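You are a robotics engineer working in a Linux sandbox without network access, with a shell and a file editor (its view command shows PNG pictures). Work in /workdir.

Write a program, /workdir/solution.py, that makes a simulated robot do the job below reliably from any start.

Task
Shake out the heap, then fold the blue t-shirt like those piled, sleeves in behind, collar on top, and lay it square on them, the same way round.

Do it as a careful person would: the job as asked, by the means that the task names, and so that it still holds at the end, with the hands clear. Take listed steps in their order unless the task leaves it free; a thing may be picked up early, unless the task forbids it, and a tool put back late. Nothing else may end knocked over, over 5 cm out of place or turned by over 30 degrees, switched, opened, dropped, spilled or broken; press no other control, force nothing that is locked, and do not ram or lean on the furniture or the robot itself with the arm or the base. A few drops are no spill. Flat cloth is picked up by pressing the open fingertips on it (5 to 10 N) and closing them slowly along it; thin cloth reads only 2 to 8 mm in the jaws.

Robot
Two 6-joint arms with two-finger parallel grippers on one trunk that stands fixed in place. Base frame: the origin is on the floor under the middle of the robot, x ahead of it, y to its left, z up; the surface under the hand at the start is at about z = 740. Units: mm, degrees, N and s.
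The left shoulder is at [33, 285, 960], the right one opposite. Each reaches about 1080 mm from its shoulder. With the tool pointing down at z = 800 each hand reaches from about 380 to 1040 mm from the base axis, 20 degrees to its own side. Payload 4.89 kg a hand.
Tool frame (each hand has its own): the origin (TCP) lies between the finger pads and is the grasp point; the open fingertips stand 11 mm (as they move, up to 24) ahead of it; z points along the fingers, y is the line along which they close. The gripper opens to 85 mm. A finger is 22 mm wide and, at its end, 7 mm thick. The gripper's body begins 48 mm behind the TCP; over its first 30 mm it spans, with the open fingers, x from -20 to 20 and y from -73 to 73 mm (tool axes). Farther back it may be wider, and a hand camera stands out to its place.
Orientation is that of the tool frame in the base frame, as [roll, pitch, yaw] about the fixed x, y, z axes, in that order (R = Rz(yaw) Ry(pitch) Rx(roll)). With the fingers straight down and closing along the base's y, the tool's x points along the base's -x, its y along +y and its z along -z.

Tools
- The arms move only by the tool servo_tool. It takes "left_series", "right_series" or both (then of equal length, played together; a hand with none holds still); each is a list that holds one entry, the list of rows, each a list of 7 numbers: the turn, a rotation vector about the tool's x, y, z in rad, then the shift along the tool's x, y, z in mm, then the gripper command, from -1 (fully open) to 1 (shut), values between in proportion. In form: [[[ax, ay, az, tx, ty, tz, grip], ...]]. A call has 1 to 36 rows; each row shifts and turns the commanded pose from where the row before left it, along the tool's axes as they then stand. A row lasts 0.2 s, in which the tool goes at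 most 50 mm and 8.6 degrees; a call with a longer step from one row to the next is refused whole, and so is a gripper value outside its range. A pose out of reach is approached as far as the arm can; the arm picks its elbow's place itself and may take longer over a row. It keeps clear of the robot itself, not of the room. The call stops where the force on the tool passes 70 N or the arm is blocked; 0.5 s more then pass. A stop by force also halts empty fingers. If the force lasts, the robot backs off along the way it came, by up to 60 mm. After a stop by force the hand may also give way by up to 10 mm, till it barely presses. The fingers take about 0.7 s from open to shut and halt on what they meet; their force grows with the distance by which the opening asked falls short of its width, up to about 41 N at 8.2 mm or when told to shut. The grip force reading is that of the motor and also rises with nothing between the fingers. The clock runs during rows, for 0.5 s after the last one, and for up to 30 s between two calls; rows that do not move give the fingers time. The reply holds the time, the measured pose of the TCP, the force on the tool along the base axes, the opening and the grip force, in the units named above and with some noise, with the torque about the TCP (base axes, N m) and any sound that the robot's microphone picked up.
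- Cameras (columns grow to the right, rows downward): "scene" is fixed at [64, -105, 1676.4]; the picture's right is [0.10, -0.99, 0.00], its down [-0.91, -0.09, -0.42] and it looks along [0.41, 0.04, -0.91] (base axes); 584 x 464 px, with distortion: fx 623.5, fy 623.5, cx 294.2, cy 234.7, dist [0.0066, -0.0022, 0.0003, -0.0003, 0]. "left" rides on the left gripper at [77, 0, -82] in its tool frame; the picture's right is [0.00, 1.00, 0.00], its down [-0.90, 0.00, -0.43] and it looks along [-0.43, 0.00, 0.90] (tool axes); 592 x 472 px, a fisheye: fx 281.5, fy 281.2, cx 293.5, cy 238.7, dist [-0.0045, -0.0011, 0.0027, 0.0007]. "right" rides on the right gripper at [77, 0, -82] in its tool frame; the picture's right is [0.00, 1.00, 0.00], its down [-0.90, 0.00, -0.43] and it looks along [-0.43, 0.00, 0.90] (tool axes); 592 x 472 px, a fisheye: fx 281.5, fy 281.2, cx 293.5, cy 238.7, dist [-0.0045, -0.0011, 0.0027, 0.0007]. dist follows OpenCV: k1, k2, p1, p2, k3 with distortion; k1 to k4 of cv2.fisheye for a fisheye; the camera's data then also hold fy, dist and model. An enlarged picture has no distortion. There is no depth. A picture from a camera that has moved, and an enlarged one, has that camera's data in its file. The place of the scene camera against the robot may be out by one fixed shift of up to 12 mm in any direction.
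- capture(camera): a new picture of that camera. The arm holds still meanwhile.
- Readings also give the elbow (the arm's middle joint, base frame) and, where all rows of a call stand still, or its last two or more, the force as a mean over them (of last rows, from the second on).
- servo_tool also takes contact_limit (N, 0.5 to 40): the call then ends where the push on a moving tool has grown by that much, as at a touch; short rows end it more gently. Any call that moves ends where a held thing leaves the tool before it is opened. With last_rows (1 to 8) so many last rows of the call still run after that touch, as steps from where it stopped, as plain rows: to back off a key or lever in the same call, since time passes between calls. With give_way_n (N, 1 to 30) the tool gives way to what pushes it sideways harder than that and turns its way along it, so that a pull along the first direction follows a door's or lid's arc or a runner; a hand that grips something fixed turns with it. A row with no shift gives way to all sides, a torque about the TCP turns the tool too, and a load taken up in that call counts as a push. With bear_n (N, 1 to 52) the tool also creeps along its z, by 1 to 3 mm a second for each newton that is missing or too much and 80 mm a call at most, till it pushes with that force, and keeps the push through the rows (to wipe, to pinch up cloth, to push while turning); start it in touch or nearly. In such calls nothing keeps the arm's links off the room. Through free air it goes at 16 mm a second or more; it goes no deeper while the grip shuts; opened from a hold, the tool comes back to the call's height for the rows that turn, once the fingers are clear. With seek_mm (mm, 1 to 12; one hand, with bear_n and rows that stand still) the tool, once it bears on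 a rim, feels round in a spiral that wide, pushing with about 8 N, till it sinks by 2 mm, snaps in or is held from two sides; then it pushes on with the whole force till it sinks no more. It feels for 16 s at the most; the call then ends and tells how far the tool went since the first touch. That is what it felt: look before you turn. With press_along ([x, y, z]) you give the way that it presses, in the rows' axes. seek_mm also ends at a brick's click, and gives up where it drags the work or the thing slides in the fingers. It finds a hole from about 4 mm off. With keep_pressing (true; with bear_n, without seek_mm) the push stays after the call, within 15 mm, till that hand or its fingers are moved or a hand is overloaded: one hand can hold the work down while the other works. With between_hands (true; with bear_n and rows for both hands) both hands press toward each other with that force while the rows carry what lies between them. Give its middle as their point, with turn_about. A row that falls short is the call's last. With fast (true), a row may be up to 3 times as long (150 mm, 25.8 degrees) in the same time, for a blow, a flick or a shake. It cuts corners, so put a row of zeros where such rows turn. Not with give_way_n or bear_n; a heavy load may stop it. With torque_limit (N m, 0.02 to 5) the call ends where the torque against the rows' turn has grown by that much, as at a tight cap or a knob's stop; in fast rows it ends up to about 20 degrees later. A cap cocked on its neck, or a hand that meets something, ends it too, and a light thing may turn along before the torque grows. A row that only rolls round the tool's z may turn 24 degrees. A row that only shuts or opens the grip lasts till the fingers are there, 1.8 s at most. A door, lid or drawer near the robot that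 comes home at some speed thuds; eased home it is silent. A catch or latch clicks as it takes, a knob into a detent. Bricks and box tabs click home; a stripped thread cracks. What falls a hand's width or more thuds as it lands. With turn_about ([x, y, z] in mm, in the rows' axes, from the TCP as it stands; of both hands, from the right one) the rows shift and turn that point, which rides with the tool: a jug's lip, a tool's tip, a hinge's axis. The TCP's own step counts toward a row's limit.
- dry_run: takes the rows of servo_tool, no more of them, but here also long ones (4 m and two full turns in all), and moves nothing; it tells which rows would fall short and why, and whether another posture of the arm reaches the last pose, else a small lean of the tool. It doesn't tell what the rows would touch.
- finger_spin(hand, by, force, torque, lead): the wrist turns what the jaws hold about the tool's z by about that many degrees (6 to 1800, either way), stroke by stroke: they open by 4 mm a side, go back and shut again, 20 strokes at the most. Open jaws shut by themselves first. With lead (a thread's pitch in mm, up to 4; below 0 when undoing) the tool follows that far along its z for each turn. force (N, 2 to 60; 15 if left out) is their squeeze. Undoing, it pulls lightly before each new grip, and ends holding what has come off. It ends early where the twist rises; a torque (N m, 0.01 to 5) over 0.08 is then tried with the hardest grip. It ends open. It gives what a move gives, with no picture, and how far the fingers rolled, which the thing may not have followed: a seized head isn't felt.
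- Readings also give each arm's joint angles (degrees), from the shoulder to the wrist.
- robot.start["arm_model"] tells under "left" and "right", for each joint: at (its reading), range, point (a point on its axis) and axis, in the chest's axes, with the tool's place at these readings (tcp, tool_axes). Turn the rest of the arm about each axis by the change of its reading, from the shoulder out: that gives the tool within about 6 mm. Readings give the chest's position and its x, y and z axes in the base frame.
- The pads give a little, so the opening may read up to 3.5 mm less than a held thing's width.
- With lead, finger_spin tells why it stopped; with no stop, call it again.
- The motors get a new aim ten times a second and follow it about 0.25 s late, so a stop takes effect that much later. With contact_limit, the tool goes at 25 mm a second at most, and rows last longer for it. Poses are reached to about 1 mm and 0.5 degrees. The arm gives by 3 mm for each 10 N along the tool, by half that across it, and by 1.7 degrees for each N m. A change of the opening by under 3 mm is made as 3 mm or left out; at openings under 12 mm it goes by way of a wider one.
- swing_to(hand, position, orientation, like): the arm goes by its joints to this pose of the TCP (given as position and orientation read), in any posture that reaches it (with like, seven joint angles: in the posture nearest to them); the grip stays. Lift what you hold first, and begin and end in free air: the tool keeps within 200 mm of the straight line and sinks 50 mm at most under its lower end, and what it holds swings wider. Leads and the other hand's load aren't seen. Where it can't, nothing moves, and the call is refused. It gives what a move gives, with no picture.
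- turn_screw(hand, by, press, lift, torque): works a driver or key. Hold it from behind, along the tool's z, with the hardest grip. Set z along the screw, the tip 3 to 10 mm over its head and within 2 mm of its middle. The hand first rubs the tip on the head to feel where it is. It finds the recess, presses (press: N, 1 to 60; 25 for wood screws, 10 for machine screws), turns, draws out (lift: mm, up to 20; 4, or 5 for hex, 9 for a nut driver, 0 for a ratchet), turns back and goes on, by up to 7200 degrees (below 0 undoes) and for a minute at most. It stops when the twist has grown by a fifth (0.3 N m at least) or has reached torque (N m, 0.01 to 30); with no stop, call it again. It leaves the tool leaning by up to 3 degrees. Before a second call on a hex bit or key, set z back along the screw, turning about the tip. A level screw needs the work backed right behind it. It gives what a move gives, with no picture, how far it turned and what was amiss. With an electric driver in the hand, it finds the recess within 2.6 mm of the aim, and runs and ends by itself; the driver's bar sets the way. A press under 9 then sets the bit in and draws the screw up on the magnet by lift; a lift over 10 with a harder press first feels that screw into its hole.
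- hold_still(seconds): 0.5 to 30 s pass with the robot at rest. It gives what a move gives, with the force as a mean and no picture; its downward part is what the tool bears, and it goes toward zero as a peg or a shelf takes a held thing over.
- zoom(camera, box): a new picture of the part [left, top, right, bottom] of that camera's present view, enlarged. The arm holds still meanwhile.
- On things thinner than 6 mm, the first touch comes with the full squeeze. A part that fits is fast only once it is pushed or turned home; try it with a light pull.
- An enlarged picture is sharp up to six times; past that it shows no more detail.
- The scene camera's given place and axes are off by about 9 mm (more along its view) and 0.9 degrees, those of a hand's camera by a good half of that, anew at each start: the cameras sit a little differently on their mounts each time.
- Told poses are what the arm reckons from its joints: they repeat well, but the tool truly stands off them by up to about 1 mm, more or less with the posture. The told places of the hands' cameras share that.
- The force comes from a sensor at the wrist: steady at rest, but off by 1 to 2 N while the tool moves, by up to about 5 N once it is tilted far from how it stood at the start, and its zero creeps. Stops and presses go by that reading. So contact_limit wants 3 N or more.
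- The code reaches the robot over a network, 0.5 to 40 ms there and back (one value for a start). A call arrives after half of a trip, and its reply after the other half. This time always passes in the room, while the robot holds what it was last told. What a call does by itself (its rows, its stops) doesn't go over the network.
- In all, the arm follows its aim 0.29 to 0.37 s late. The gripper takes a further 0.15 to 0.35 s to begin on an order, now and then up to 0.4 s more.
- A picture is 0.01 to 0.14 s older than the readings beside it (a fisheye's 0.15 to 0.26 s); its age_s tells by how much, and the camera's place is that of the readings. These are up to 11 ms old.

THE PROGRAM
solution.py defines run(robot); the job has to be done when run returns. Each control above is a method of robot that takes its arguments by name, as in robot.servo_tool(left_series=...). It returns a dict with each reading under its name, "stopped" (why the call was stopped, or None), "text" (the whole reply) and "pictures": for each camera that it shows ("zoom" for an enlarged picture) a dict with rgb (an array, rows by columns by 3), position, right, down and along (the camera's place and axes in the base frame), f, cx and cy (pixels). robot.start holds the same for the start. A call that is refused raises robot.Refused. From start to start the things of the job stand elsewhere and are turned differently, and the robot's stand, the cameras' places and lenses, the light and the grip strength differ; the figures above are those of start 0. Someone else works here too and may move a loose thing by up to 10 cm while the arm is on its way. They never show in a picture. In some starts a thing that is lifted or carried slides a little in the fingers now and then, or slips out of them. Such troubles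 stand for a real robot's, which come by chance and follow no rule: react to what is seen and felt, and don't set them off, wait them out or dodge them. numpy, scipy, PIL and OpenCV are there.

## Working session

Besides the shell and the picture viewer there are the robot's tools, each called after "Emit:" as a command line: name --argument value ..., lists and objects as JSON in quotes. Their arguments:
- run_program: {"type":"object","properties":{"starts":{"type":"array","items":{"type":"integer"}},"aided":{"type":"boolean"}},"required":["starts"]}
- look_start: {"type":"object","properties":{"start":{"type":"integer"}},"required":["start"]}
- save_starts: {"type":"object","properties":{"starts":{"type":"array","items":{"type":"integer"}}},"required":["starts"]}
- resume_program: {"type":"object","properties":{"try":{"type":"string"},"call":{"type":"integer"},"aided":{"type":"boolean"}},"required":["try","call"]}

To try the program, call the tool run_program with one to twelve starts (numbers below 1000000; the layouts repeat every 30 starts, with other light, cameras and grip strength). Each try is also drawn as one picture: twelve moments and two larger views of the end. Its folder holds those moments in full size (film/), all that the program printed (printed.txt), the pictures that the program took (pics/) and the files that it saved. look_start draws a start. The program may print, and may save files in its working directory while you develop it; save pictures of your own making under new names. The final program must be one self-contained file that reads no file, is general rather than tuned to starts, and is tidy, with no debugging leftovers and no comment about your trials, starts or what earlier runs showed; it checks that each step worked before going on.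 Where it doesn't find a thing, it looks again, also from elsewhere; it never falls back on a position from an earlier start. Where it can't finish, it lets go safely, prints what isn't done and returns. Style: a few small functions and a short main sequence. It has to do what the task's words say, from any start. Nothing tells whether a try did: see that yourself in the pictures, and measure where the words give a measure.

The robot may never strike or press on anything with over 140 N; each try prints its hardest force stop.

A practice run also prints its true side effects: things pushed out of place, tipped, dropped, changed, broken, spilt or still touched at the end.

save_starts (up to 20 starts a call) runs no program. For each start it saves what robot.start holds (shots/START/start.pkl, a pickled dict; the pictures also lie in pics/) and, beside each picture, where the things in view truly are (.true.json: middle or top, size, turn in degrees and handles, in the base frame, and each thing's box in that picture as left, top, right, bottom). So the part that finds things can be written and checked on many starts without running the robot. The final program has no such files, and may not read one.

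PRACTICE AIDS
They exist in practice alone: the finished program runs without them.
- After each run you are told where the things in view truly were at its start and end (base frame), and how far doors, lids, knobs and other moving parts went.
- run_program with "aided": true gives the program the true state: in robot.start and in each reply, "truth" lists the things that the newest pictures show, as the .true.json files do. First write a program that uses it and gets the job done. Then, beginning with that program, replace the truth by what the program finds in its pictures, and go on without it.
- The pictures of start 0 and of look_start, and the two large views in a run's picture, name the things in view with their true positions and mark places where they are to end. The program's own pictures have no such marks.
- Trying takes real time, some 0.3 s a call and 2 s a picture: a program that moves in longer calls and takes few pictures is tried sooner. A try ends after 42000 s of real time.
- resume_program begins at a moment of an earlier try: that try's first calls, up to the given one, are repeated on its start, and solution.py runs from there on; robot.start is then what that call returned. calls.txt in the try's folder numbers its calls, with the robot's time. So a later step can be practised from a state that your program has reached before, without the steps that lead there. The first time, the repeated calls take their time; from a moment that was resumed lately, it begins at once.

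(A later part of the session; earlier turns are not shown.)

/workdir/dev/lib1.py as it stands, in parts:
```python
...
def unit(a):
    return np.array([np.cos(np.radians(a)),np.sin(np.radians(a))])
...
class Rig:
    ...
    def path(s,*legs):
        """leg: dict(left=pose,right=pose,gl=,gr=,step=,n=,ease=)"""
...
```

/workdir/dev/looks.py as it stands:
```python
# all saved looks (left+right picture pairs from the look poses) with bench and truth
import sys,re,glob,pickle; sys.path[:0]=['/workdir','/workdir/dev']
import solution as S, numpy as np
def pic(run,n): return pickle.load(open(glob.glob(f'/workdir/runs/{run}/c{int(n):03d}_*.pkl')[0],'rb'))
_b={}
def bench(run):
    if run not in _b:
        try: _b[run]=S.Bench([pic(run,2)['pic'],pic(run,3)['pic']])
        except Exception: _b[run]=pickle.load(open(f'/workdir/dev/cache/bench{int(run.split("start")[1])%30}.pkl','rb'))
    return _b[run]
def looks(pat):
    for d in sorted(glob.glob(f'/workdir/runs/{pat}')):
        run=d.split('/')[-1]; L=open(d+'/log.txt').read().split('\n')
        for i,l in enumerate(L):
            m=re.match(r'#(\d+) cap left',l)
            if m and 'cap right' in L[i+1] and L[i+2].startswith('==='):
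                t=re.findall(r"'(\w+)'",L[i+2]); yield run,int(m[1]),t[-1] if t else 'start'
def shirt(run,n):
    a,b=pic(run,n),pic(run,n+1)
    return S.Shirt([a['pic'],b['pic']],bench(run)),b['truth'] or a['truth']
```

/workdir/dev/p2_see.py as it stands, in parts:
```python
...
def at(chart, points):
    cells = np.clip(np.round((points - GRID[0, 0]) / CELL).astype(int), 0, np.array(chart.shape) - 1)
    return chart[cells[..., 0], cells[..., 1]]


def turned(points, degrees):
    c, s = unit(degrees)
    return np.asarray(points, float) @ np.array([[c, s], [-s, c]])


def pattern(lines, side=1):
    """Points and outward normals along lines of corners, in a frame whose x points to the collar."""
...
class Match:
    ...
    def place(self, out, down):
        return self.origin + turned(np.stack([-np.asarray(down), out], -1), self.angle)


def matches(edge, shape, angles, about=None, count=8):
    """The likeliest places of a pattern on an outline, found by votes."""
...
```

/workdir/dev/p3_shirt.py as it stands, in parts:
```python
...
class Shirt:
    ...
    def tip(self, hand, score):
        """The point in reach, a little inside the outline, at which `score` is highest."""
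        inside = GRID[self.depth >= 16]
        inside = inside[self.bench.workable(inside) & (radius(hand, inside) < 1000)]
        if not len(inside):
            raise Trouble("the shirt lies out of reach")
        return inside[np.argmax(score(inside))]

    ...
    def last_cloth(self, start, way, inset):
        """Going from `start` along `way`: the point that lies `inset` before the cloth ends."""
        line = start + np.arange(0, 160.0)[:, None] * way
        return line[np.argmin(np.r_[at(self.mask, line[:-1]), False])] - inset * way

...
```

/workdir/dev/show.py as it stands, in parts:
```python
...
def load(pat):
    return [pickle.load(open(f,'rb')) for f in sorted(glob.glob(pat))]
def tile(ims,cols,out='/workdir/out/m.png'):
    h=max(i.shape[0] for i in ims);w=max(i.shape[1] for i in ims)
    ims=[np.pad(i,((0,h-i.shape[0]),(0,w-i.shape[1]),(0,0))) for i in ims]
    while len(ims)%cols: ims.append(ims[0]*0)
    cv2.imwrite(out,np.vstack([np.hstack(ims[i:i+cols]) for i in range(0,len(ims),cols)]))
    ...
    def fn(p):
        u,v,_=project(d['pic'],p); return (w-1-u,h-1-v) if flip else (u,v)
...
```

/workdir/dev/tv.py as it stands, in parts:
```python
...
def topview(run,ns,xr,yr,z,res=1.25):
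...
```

View /workdir/out/m.png

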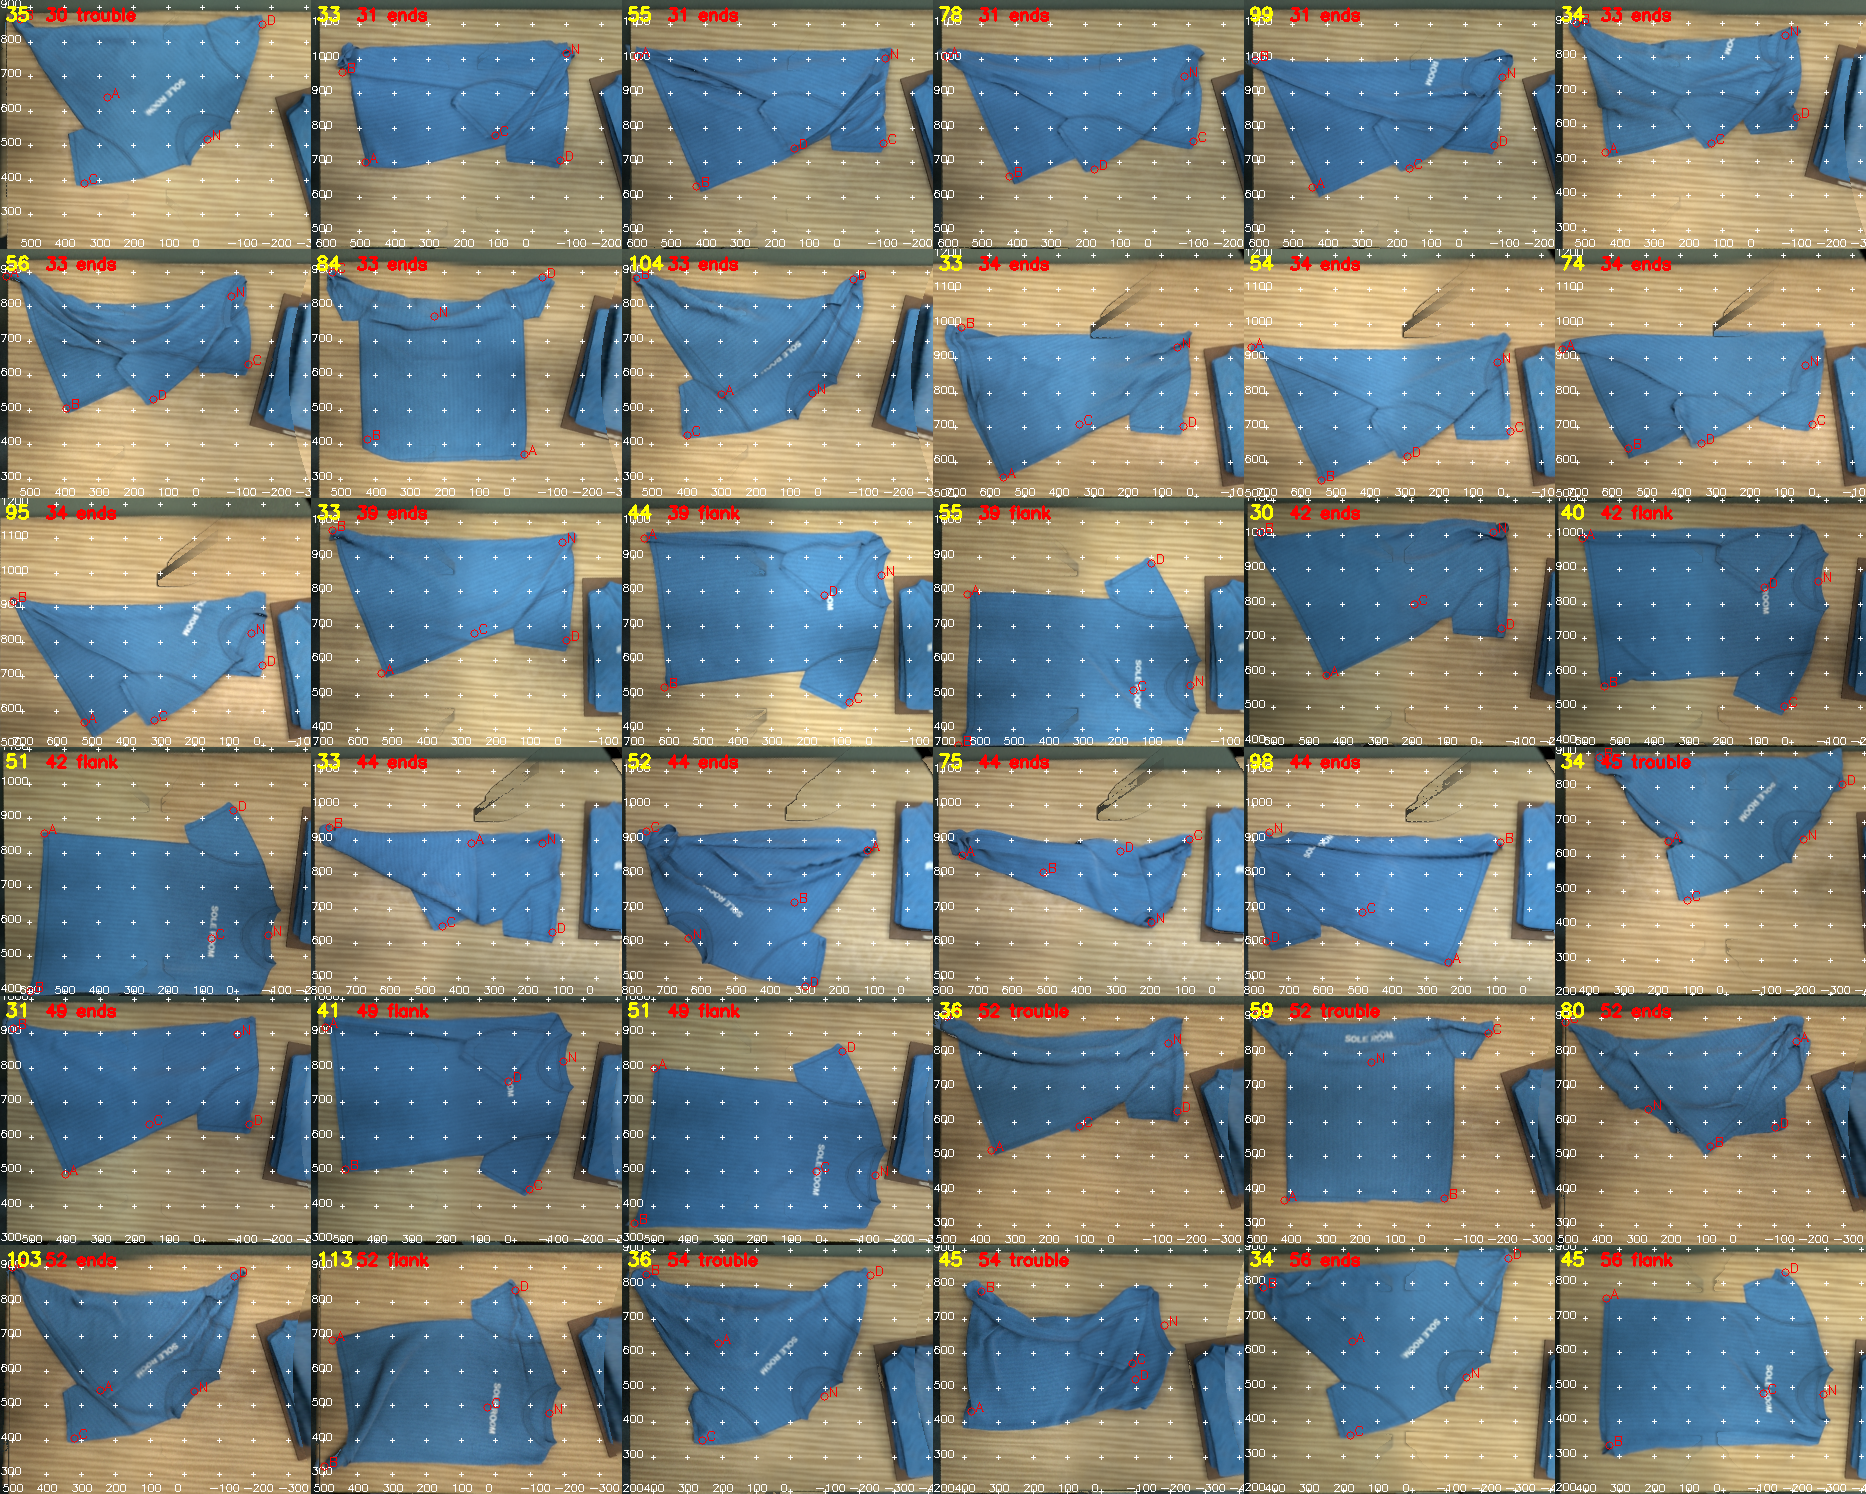

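```bash
cd /workdir; cat > /tmp/c1.py <<'E'
import sys; sys.path.insert(0,'/workdir/dev')
from looks import *
L=[x for x in looks('016*') if x[2] in('ends','trouble','flank','tip','heap') and (x[0][-2:],x[1]) not in(('30',40),('45',39),('33',62))]
out=[]
for run,n,t in L:
    s,tr=shirt(run,n); s.blue=s.blue.astype('f2'); s.depth=s.depth.astype('f2'); out.append((run,n,t,s,tr))
pickle.dump(out,open('/tmp/shirts.pkl','wb'))
E
time python /tmp/c1.py; ls -la /tmp/shirts.pkl
cat > /tmp/c2.py <<'E'
import sys; sys.path.insert(0,'/workdir/dev')
from looks import *
np.set_printoptions(precision=0,suppress=True)
for run,n,t,s,tr in pickle.load(open('/tmp/shirts.pkl','rb')):
    T=np.array(tr['own_corners'])[:,:2]; res=[]
    for side in(1,-1):
        c=[]
        for sl in S.SLEEVES:
            shape=S.pattern([[(150,36)]+sl[0]],side)
            c+=[(m,sl) for m in S.matches(s.edge,shape,range(0,360,6),count=5)]
        m,sl=min(c,key=lambda a:a[0].misfit); tip=m.place(side*sl[0][1][0],sl[0][1][1]); d=np.linalg.norm(T-tip,axis=1); k=np.argmin(d)
        hem=m.place(side*230,677); e=np.linalg.norm(T[3-k]-hem)
        res.append((m.misfit,f"{side:2d} sh {m.share:.2f} mis {m.misfit:.1f} a {m.angle%360:3.0f} {'ABCD'[k]} {d[k]:3.0f} hem {e:3.0f}"))
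    print(run[-2:],f'{n:3d} {t:7s}',' | '.join(r[1] for r in sorted(res)))
E
time python /tmp/c2.py | sort -k3,3 -s
```

```text
-rw-r--r-- 1 agent agent 259712141 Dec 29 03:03 /tmp/shirts.pkl
31  32 ends    -1 sh 0.88 mis 3.8 a 298 D  28 hem 147 |  1 sh 0.84 mis 4.1 a  53 A  12 hem 242
31  54 ends    -1 sh 0.88 mis 4.0 a  34 C 273 hem 734 |  1 sh 0.88 mis 4.1 a  79 B  26 hem 110
31  77 ends     1 sh 0.88 mis 4.0 a  81 B  32 hem  75 | -1 sh 0.80 mis 5.0 a  40 C 282 hem 771
31  98 ends     1 sh 0.88 mis 4.1 a  81 A  39 hem  99 | -1 sh 0.85 mis 4.7 a 239 A  33 hem 899
33  33 ends    -1 sh 0.88 mis 3.1 a 227 A  17 hem 881 |  1 sh 0.88 mis 4.8 a  67 A  23 hem 191
33  55 ends     1 sh 0.88 mis 3.7 a  79 B  19 hem 103 | -1 sh 0.90 mis 4.9 a 306 C  32 hem  95
33  83 ends    -1 sh 0.88 mis 4.3 a 305 A  20 hem 886 |  1 sh 0.85 mis 5.0 a 146 A  18 hem 125
33 103 ends    -1 sh 0.88 mis 3.3 a 221 C  22 hem  97 |  1 sh 0.68 mis 5.6 a  58 C  22 hem 878
34  32 ends    -1 sh 0.88 mis 3.6 a 241 A  12 hem 928 |  1 sh 0.88 mis 3.8 a  82 A  11 hem  95
34  53 ends    -1 sh 0.90 mis 3.6 a 308 C  25 hem 112 |  1 sh 0.88 mis 4.4 a  80 B  15 hem 109
34  73 ends     1 sh 0.88 mis 4.0 a 230 C 274 hem 564 | -1 sh 0.82 mis 4.4 a 295 C  28 hem  47
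34  94 ends     1 sh 0.88 mis 3.8 a  88 A  55 hem  99 | -1 sh 0.82 mis 4.6 a 302 D  37 hem  22
39  32 ends    -1 sh 0.93 mis 3.3 a 299 D  35 hem  71 |  1 sh 0.88 mis 3.8 a 235 D 312 hem 584
42  29 ends    -1 sh 0.93 mis 3.4 a 301 D  33 hem  42 |  1 sh 0.88 mis 4.3 a  82 A  14 hem  80
44  32 ends    -1 sh 0.97 mis 4.1 a 299 D  33 hem 490 |  1 sh 0.82 mis 4.5 a 234 A 264 hem 666
44  51 ends     1 sh 0.95 mis 4.5 a 138 D  46 hem 120 | -1 sh 0.70 mis 5.2 a  33 A  68 hem 361
44  74 ends    -1 sh 0.70 mis 4.9 a 193 B  49 hem 581 |  1 sh 0.84 mis 5.3 a 113 D 247 hem 935
44  97 ends     1 sh 0.82 mis 4.1 a  67 D  30 hem  40 | -1 sh 0.82 mis 4.7 a 284 A  26 hem  76
49  30 ends    -1 sh 0.88 mis 3.6 a 239 A  10 hem 928 |  1 sh 0.88 mis 4.0 a  80 A   3 hem  99
52  79 ends    -1 sh 0.93 mis 6.1 a  45 A  82 hem 360 |  1 sh 0.70 mis 6.3 a  80 B 256 hem 694
52 102 ends    -1 sh 0.88 mis 3.6 a 224 C  26 hem 104 |  1 sh 0.70 mis 5.5 a  59 C  26 hem 922
56  33 ends    -1 sh 0.82 mis 4.3 a 230 C  40 hem  81 |  1 sh 0.59 mis 5.7 a 314 A 228 hem 780
39  43 flank   -1 sh 0.88 mis 3.5 a 221 B   3 hem 917 |  1 sh 0.88 mis 3.9 a 328 A  18 hem 732
39  54 flank    1 sh 0.88 mis 3.6 a 324 A  12 hem 912 | -1 sh 0.88 mis 4.3 a 122 A  18 hem  84
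42  39 flank    1 sh 0.88 mis 3.6 a 328 A  18 hem 757 | -1 sh 0.88 mis 3.9 a 132 A  19 hem 399
42  50 flank    1 sh 0.88 mis 3.7 a 322 A  11 hem 931 | -1 sh 0.88 mis 3.9 a 120 A  12 hem  95
49  40 flank   -1 sh 0.82 mis 3.7 a 221 B  16 hem 927 |  1 sh 0.82 mis 4.2 a  62 B  16 hem  83
49  50 flank    1 sh 0.88 mis 3.3 a 319 A   8 hem 927 | -1 sh 0.88 mis 4.0 a 119 A   9 hem  94
52 112 flank    1 sh 1.00 mis 3.1 a 261 D  39 hem 126 | -1 sh 0.75 mis 4.9 a 213 B  57 hem 668
56  44 flank    1 sh 0.88 mis 4.0 a 324 A  14 hem 907 | -1 sh 0.88 mis 4.3 a 122 A  13 hem  86
30  11 heap    -1 sh 0.70 mis 5.4 a 172 D 182 hem 586 |  1 sh 0.70 mis 5.9 a 112 B 127 hem 495
31  11 heap     1 sh 0.70 mis 4.6 a 308 D 110 hem 513 | -1 sh 0.78 mis 5.5 a   6 B  37 hem 448
33  11 heap     1 sh 0.95 mis 5.5 a 288 D 121 hem 633 | -1 sh 0.62 mis 5.5 a  22 D 208 hem 241
34  11 heap     1 sh 0.70 mis 5.4 a 313 D  86 hem 522 | -1 sh 0.62 mis 5.8 a  35 A 176 hem 578
39  11 heap     1 sh 0.76 mis 4.7 a 290 D  69 hem 621 | -1 sh 0.70 mis 6.0 a 358 B  90 hem 482
42  11 heap     1 sh 0.72 mis 5.4 a 305 D 121 hem 514 | -1 sh 0.65 mis 5.8 a 233 A  44 hem 167
44  11 heap     1 sh 0.86 mis 4.6 a 290 D 116 hem 641 | -1 sh 0.57 mis 5.7 a  12 A 186 hem 546
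45  11 heap    -1 sh 0.85 mis 6.1 a 169 D 223 hem 640 |  1 sh 0.62 mis 6.6 a  91 C 120 hem 186
49  11 heap     1 sh 0.76 mis 5.4 a 285 D  99 hem 609 | -1 sh 0.65 mis 5.9 a 165 D  20 hem 626
52  11 heap     1 sh 0.76 mis 5.5 a 291 D  90 hem 562 | -1 sh 0.76 mis 6.2 a 359 B  63 hem 446
54  11 heap    -1 sh 0.65 mis 6.4 a  19 B 121 hem 448 |  1 sh 0.62 mis 6.5 a 290 D 101 hem 640
56  11 heap     1 sh 0.62 mis 5.8 a  98 C  74 hem 246 | -1 sh 0.85 mis 5.9 a 343 B  29 hem 455
30  19 tip      1 sh 0.68 mis 5.6 a 308 B 147 hem 569 | -1 sh 0.76 mis 5.7 a 187 B 131 hem 674
31  19 tip      1 sh 0.70 mis 4.9 a 311 B  63 hem 681 | -1 sh 0.73 mis 5.1 a 192 B  65 hem 731
31  41 tip     -1 sh 0.65 mis 5.8 a  29 B  51 hem 208 |  1 sh 0.62 mis 6.2 a 291 B  82 hem 527
31  63 tip      1 sh 0.84 mis 5.2 a 108 C 123 hem 599 | -1 sh 0.68 mis 5.5 a 172 A 151 hem 598
31  85 tip      1 sh 0.76 mis 4.7 a 292 B 103 hem 711 | -1 sh 0.76 mis 5.1 a 185 B 122 hem 757
31 107 tip      1 sh 0.70 mis 5.1 a 298 B 165 hem 560 | -1 sh 0.57 mis 5.6 a   0 D 108 hem 574
33  19 tip      1 sh 0.76 mis 5.1 a 275 B 170 hem 637 | -1 sh 0.70 mis 5.4 a 156 B 180 hem 588
33  41 tip     -1 sh 0.70 mis 5.6 a 159 D 170 hem 518 |  1 sh 0.65 mis 5.9 a 280 B 191 hem 653
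33  70 tip     -1 sh 0.76 mis 5.9 a 169 C  76 hem 696 |  1 sh 0.59 mis 6.0 a  96 B  55 hem 696
33  91 tip     -1 sh 0.80 mis 4.4 a 159 B  33 hem 607 |  1 sh 0.57 mis 5.9 a  91 A  47 hem 391
34  19 tip      1 sh 0.76 mis 5.6 a 283 B  54 hem 755 | -1 sh 0.59 mis 6.3 a  21 A  77 hem 318
34  40 tip      1 sh 0.62 mis 5.9 a 114 C  92 hem 607 | -1 sh 0.76 mis 6.0 a 191 B 109 hem 669
34  61 tip      1 sh 0.68 mis 5.8 a 119 C  94 hem 577 | -1 sh 0.62 mis 6.3 a  32 B 102 hem 243
34  81 tip     -1 sh 0.70 mis 5.4 a   2 D 162 hem 693 |  1 sh 0.57 mis 6.0 a 294 A  70 hem 486
34 102 tip      1 sh 0.62 mis 5.3 a 102 C  51 hem 693 | -1 sh 0.70 mis 5.3 a 184 B 142 hem 600
39  19 tip     -1 sh 0.70 mis 4.6 a 156 B 105 hem 662 |  1 sh 0.93 mis 4.9 a 108 C 163 hem 881
42  19 tip     -1 sh 0.70 mis 4.3 a 162 B 168 hem 568 |  1 sh 0.75 mis 5.5 a 104 C 242 hem 885
44  19 tip     -1 sh 0.70 mis 5.0 a 166 B  29 hem 595 |  1 sh 0.70 mis 5.3 a 291 B  95 hem 600
44  40 tip     -1 sh 0.73 mis 5.0 a  35 B 227 hem 625 |  1 sh 0.62 mis 5.7 a 108 A  62 hem 391
44  59 tip     -1 sh 0.76 mis 4.9 a  27 B   8 hem 277 |  1 sh 0.65 mis 6.1 a 305 A 110 hem 661
44  83 tip      1 sh 0.81 mis 5.7 a 108 A  79 hem 620 | -1 sh 0.62 mis 5.9 a 194 D 133 hem 659
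44 105 tip      1 sh 0.62 mis 5.4 a 286 B 174 hem 572 | -1 sh 0.72 mis 5.6 a   4 C 139 hem 524
45  19 tip     -1 sh 0.70 mis 4.8 a 172 B 134 hem 544 |  1 sh 0.62 mis 5.7 a 300 B  20 hem 661
49  19 tip      1 sh 0.82 mis 4.6 a  92 D 150 hem 591 | -1 sh 0.76 mis 5.3 a 174 B 111 hem 607
52  19 tip     -1 sh 0.76 mis 4.8 a 170 B 127 hem 529 |  1 sh 0.76 mis 5.1 a 287 B  82 hem 687
52  43 tip     -1 sh 0.76 mis 4.5 a 173 D 180 hem 608 |  1 sh 0.70 mis 5.5 a 301 D 188 hem 628
52  66 tip      1 sh 0.85 mis 5.8 a 112 A  71 hem 406 | -1 sh 0.70 mis 6.1 a 161 C 147 hem 684
52  87 tip      1 sh 0.76 mis 5.3 a 283 B 121 hem 640 | -1 sh 0.62 mis 5.6 a 174 B 115 hem 703
54  19 tip      1 sh 0.70 mis 5.3 a 275 C  84 hem 409 | -1 sh 0.73 mis 5.3 a 190 B 122 hem 554
56  19 tip     -1 sh 0.76 mis 5.1 a 181 B 119 hem 679 |  1 sh 0.60 mis 5.7 a 113 C 128 hem 732
30  34 trouble -1 sh 0.82 mis 3.9 a 223 C  34 hem  92 |  1 sh 0.85 mis 4.9 a 220 D  13 hem 519
45  33 trouble -1 sh 0.88 mis 3.6 a 231 C  27 hem  77 |  1 sh 0.80 mis 5.2 a 326 B  62 hem 363
52  35 trouble  1 sh 0.88 mis 3.8 a  76 A  22 hem 124 | -1 sh 0.82 mis 4.4 a 235 A  17 hem 907
52  58 trouble  1 sh 0.88 mis 4.0 a  56 A  12 hem 916 | -1 sh 0.88 mis 4.2 a 215 A   5 hem 107
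54  35 trouble -1 sh 0.85 mis 5.4 a 226 C  34 hem 138 |  1 sh 0.57 mis 5.5 a 324 A 169 hem 837
54  44 trouble -1 sh 0.88 mis 4.5 a 214 A  57 hem 753 |  1 sh 0.68 mis 5.7 a  51 A  50 hem 349
real	0m11.302s
user	0m11.025s
sys	0m1.664s

real	0m6.162s
user	0m6.190s
sys	0m0.159s
```

```bash
cd /workdir; cat > /tmp/c2.py <<'E'
import sys; sys.path.insert(0,'/workdir/dev')
from looks import *
from show import tile,label
from tv import topview
import cv2
np.set_printoptions(precision=0,suppress=True)
ims=[]
for run,n,t,s,tr in pickle.load(open('/tmp/shirts.pkl','rb')):
    T=np.array(tr['own_corners'])[:,:2]; side=-1; c=[]
    for sl in S.SLEEVES:
        shape=S.pattern([[(150,36)]+sl[0]],side)
        c+=[(m,sl) for m in S.matches(s.edge,shape,range(276,325,6),count=4)]
    m,sl=min(c,key=lambda a:a[0].misfit); tip=m.place(side*sl[0][1][0],sl[0][1][1]); d=np.linalg.norm(T-tip,axis=1); k=np.argmin(d)
    up=S.unit(m.angle); out=side*S.unit(m.angle+90)
    exp=m.place(side*230,677)
    try: hem=s.tip('left',lambda p:p@(0.8*out-up)-1e4*(np.linalg.norm(p-exp,axis=1)>200))
    except S.Trouble: continue
    ring=hem+70*S.unit(np.arange(0,360,5)).T; cov=S.at(s.mask,ring).mean()*360
    notch=S.at(s.mask,m.place(side*290,335))
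    print(run[-2:],f"{n:3d} {t:7s} sh {m.share:.2f} mis {m.misfit:.1f} a {m.angle%360:3.0f} {'ABCD'[k]} {d[k]:3.0f} exp {np.linalg.norm(hem-exp):3.0f} true {np.linalg.norm(T[3-k]-hem):3.0f} dist {np.linalg.norm(hem-tip):3.0f} cov {cov:3.0f} notch {int(notch)} area {len(s.points)*4//1000}")
    if m.share>0.7 and t in('ends','trouble'):
        b=bench(run); xr=(int(b.far)-700,int(b.far)+20); yr=(int(b.left)-880,int(b.left)+20); res=2.9
        im=topview(run,[n,n+1],xr,yr,745,res); fn=lambda p:(int((yr[1]-p[1])/res),int((xr[1]-p[0])/res))
        for p in m.origin+S.turned(S.pattern([[(150,36)]+sl[0]],side)[0],m.angle): cv2.circle(im,fn(p),1,(0,255,255),-1)
        sh=s.last_cloth(m.place(side*180,110),up,20)
        for p in(hem,sh): cv2.circle(im,fn(p),5,(0,255,0),2)
        cv2.putText(im,f'{run[-2:]} {m.share:.2f}',(45,20),0,0.55,(0,0,255),2); ims.append(im)
tile(ims,6)
E
time python /tmp/c2.py | sort -k3,3 -s | awk '$5>0.6'
```

```text
31  32 ends    sh 0.88 mis 3.8 a 298 D  28 exp 147 true  12 dist 555 cov 130 notch 0 area 211
31  54 ends    sh 0.88 mis 5.3 a 302 C  34 exp  70 true  21 dist 529 cov 120 notch 0 area 211
31  77 ends    sh 0.82 mis 5.1 a 301 C  25 exp  69 true  21 dist 529 cov 120 notch 0 area 200
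31  98 ends    sh 0.78 mis 5.6 a 301 D  30 exp  43 true  24 dist 517 cov 125 notch 0 area 202
33  33 ends    sh 0.84 mis 4.6 a 314 D  30 exp 200 true  75 dist 481 cov 205 notch 0 area 181
33  55 ends    sh 0.90 mis 4.9 a 306 C  32 exp  99 true  16 dist 525 cov 120 notch 0 area 172
33  83 ends    sh 0.88 mis 4.3 a 305 A  20 exp 216 true 675 dist 394 cov 190 notch 0 area 246
33 103 ends    sh 0.62 mis 5.7 a 296 D 299 exp  57 true 146 dist 452 cov 115 notch 1 area 199
34  32 ends    sh 0.86 mis 5.4 a 311 D  16 exp 140 true  19 dist 528 cov 115 notch 0 area 212
34  53 ends    sh 0.90 mis 3.6 a 308 C  25 exp 122 true  17 dist 554 cov 125 notch 0 area 204
34  73 ends    sh 0.82 mis 4.4 a 295 C  28 exp  36 true  14 dist 522 cov 135 notch 0 area 199
34  94 ends    sh 0.80 mis 4.5 a 302 D  37 exp  11 true  34 dist 510 cov 120 notch 1 area 194
39  32 ends    sh 0.93 mis 3.3 a 299 D  35 exp  74 true  22 dist 520 cov 125 notch 0 area 213
42  29 ends    sh 0.93 mis 3.4 a 301 D  33 exp  55 true  18 dist 519 cov 120 notch 0 area 231
44  32 ends    sh 0.97 mis 4.1 a 299 D  33 exp 244 true 254 dist 344 cov 125 notch 0 area 146
44  74 ends    sh 0.78 mis 6.6 a 295 D 249 exp 345 true  25 dist 630 cov  85 notch 0 area 112
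44  97 ends    sh 0.82 mis 4.7 a 284 A  26 exp  71 true  24 dist 515 cov 120 notch 0 area 207
49  30 ends    sh 0.85 mis 4.9 a 298 D  33 exp  43 true  25 dist 540 cov 120 notch 0 area 222
39  43 flank   sh 0.85 mis 4.0 a 280 C  30 exp  46 true  29 dist 520 cov 115 notch 0 area 285
39  54 flank   sh 0.62 mis 5.7 a 328 C 214 exp 187 true 452 dist 332 cov 205 notch 1 area 290
42  39 flank   sh 0.85 mis 4.3 a 280 C  37 exp  61 true  15 dist 520 cov 105 notch 0 area 301
49  40 flank   sh 0.82 mis 4.0 a 279 C  29 exp  42 true  16 dist 526 cov 120 notch 0 area 292
30  11 heap    sh 0.80 mis 6.5 a 348 B  20 exp 462 true 156 dist  73 cov 180 notch 0 area 80
34  11 heap    sh 0.62 mis 6.5 a 312 B  21 exp 460 true  89 dist  28 cov  95 notch 0 area 82
45  11 heap    sh 0.78 mis 6.4 a 353 B  14 exp 430 true 152 dist 111 cov 160 notch 0 area 93
56  11 heap    sh 0.85 mis 5.9 a 342 B  29 exp 422 true 113 dist 118 cov 150 notch 0 area 85
33  19 tip     sh 0.68 mis 6.8 a 339 D 141 exp 418 true 177 dist 122 cov 150 notch 0 area 87
52  87 tip     sh 0.93 mis 6.1 a 337 D  38 exp 446 true 239 dist  92 cov 185 notch 0 area 97
56  19 tip     sh 0.62 mis 8.3 a 308 D  12 exp 422 true 325 dist 124 cov 190 notch 0 area 100
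52  35 trouble sh 0.88 mis 5.2 a 303 D  34 exp  91 true  20 dist 535 cov 120 notch 0 area 179
52  58 trouble sh 0.82 mis 4.6 a 300 B  25 exp 165 true 742 dist 455 cov 115 notch 0 area 269
54  44 trouble sh 0.65 mis 6.4 a 299 D  99 exp 119 true  35 dist 530 cov 105 notch 0 area 194
real	0m3.774s
user	0m3.740s
sys	0m0.371s
```

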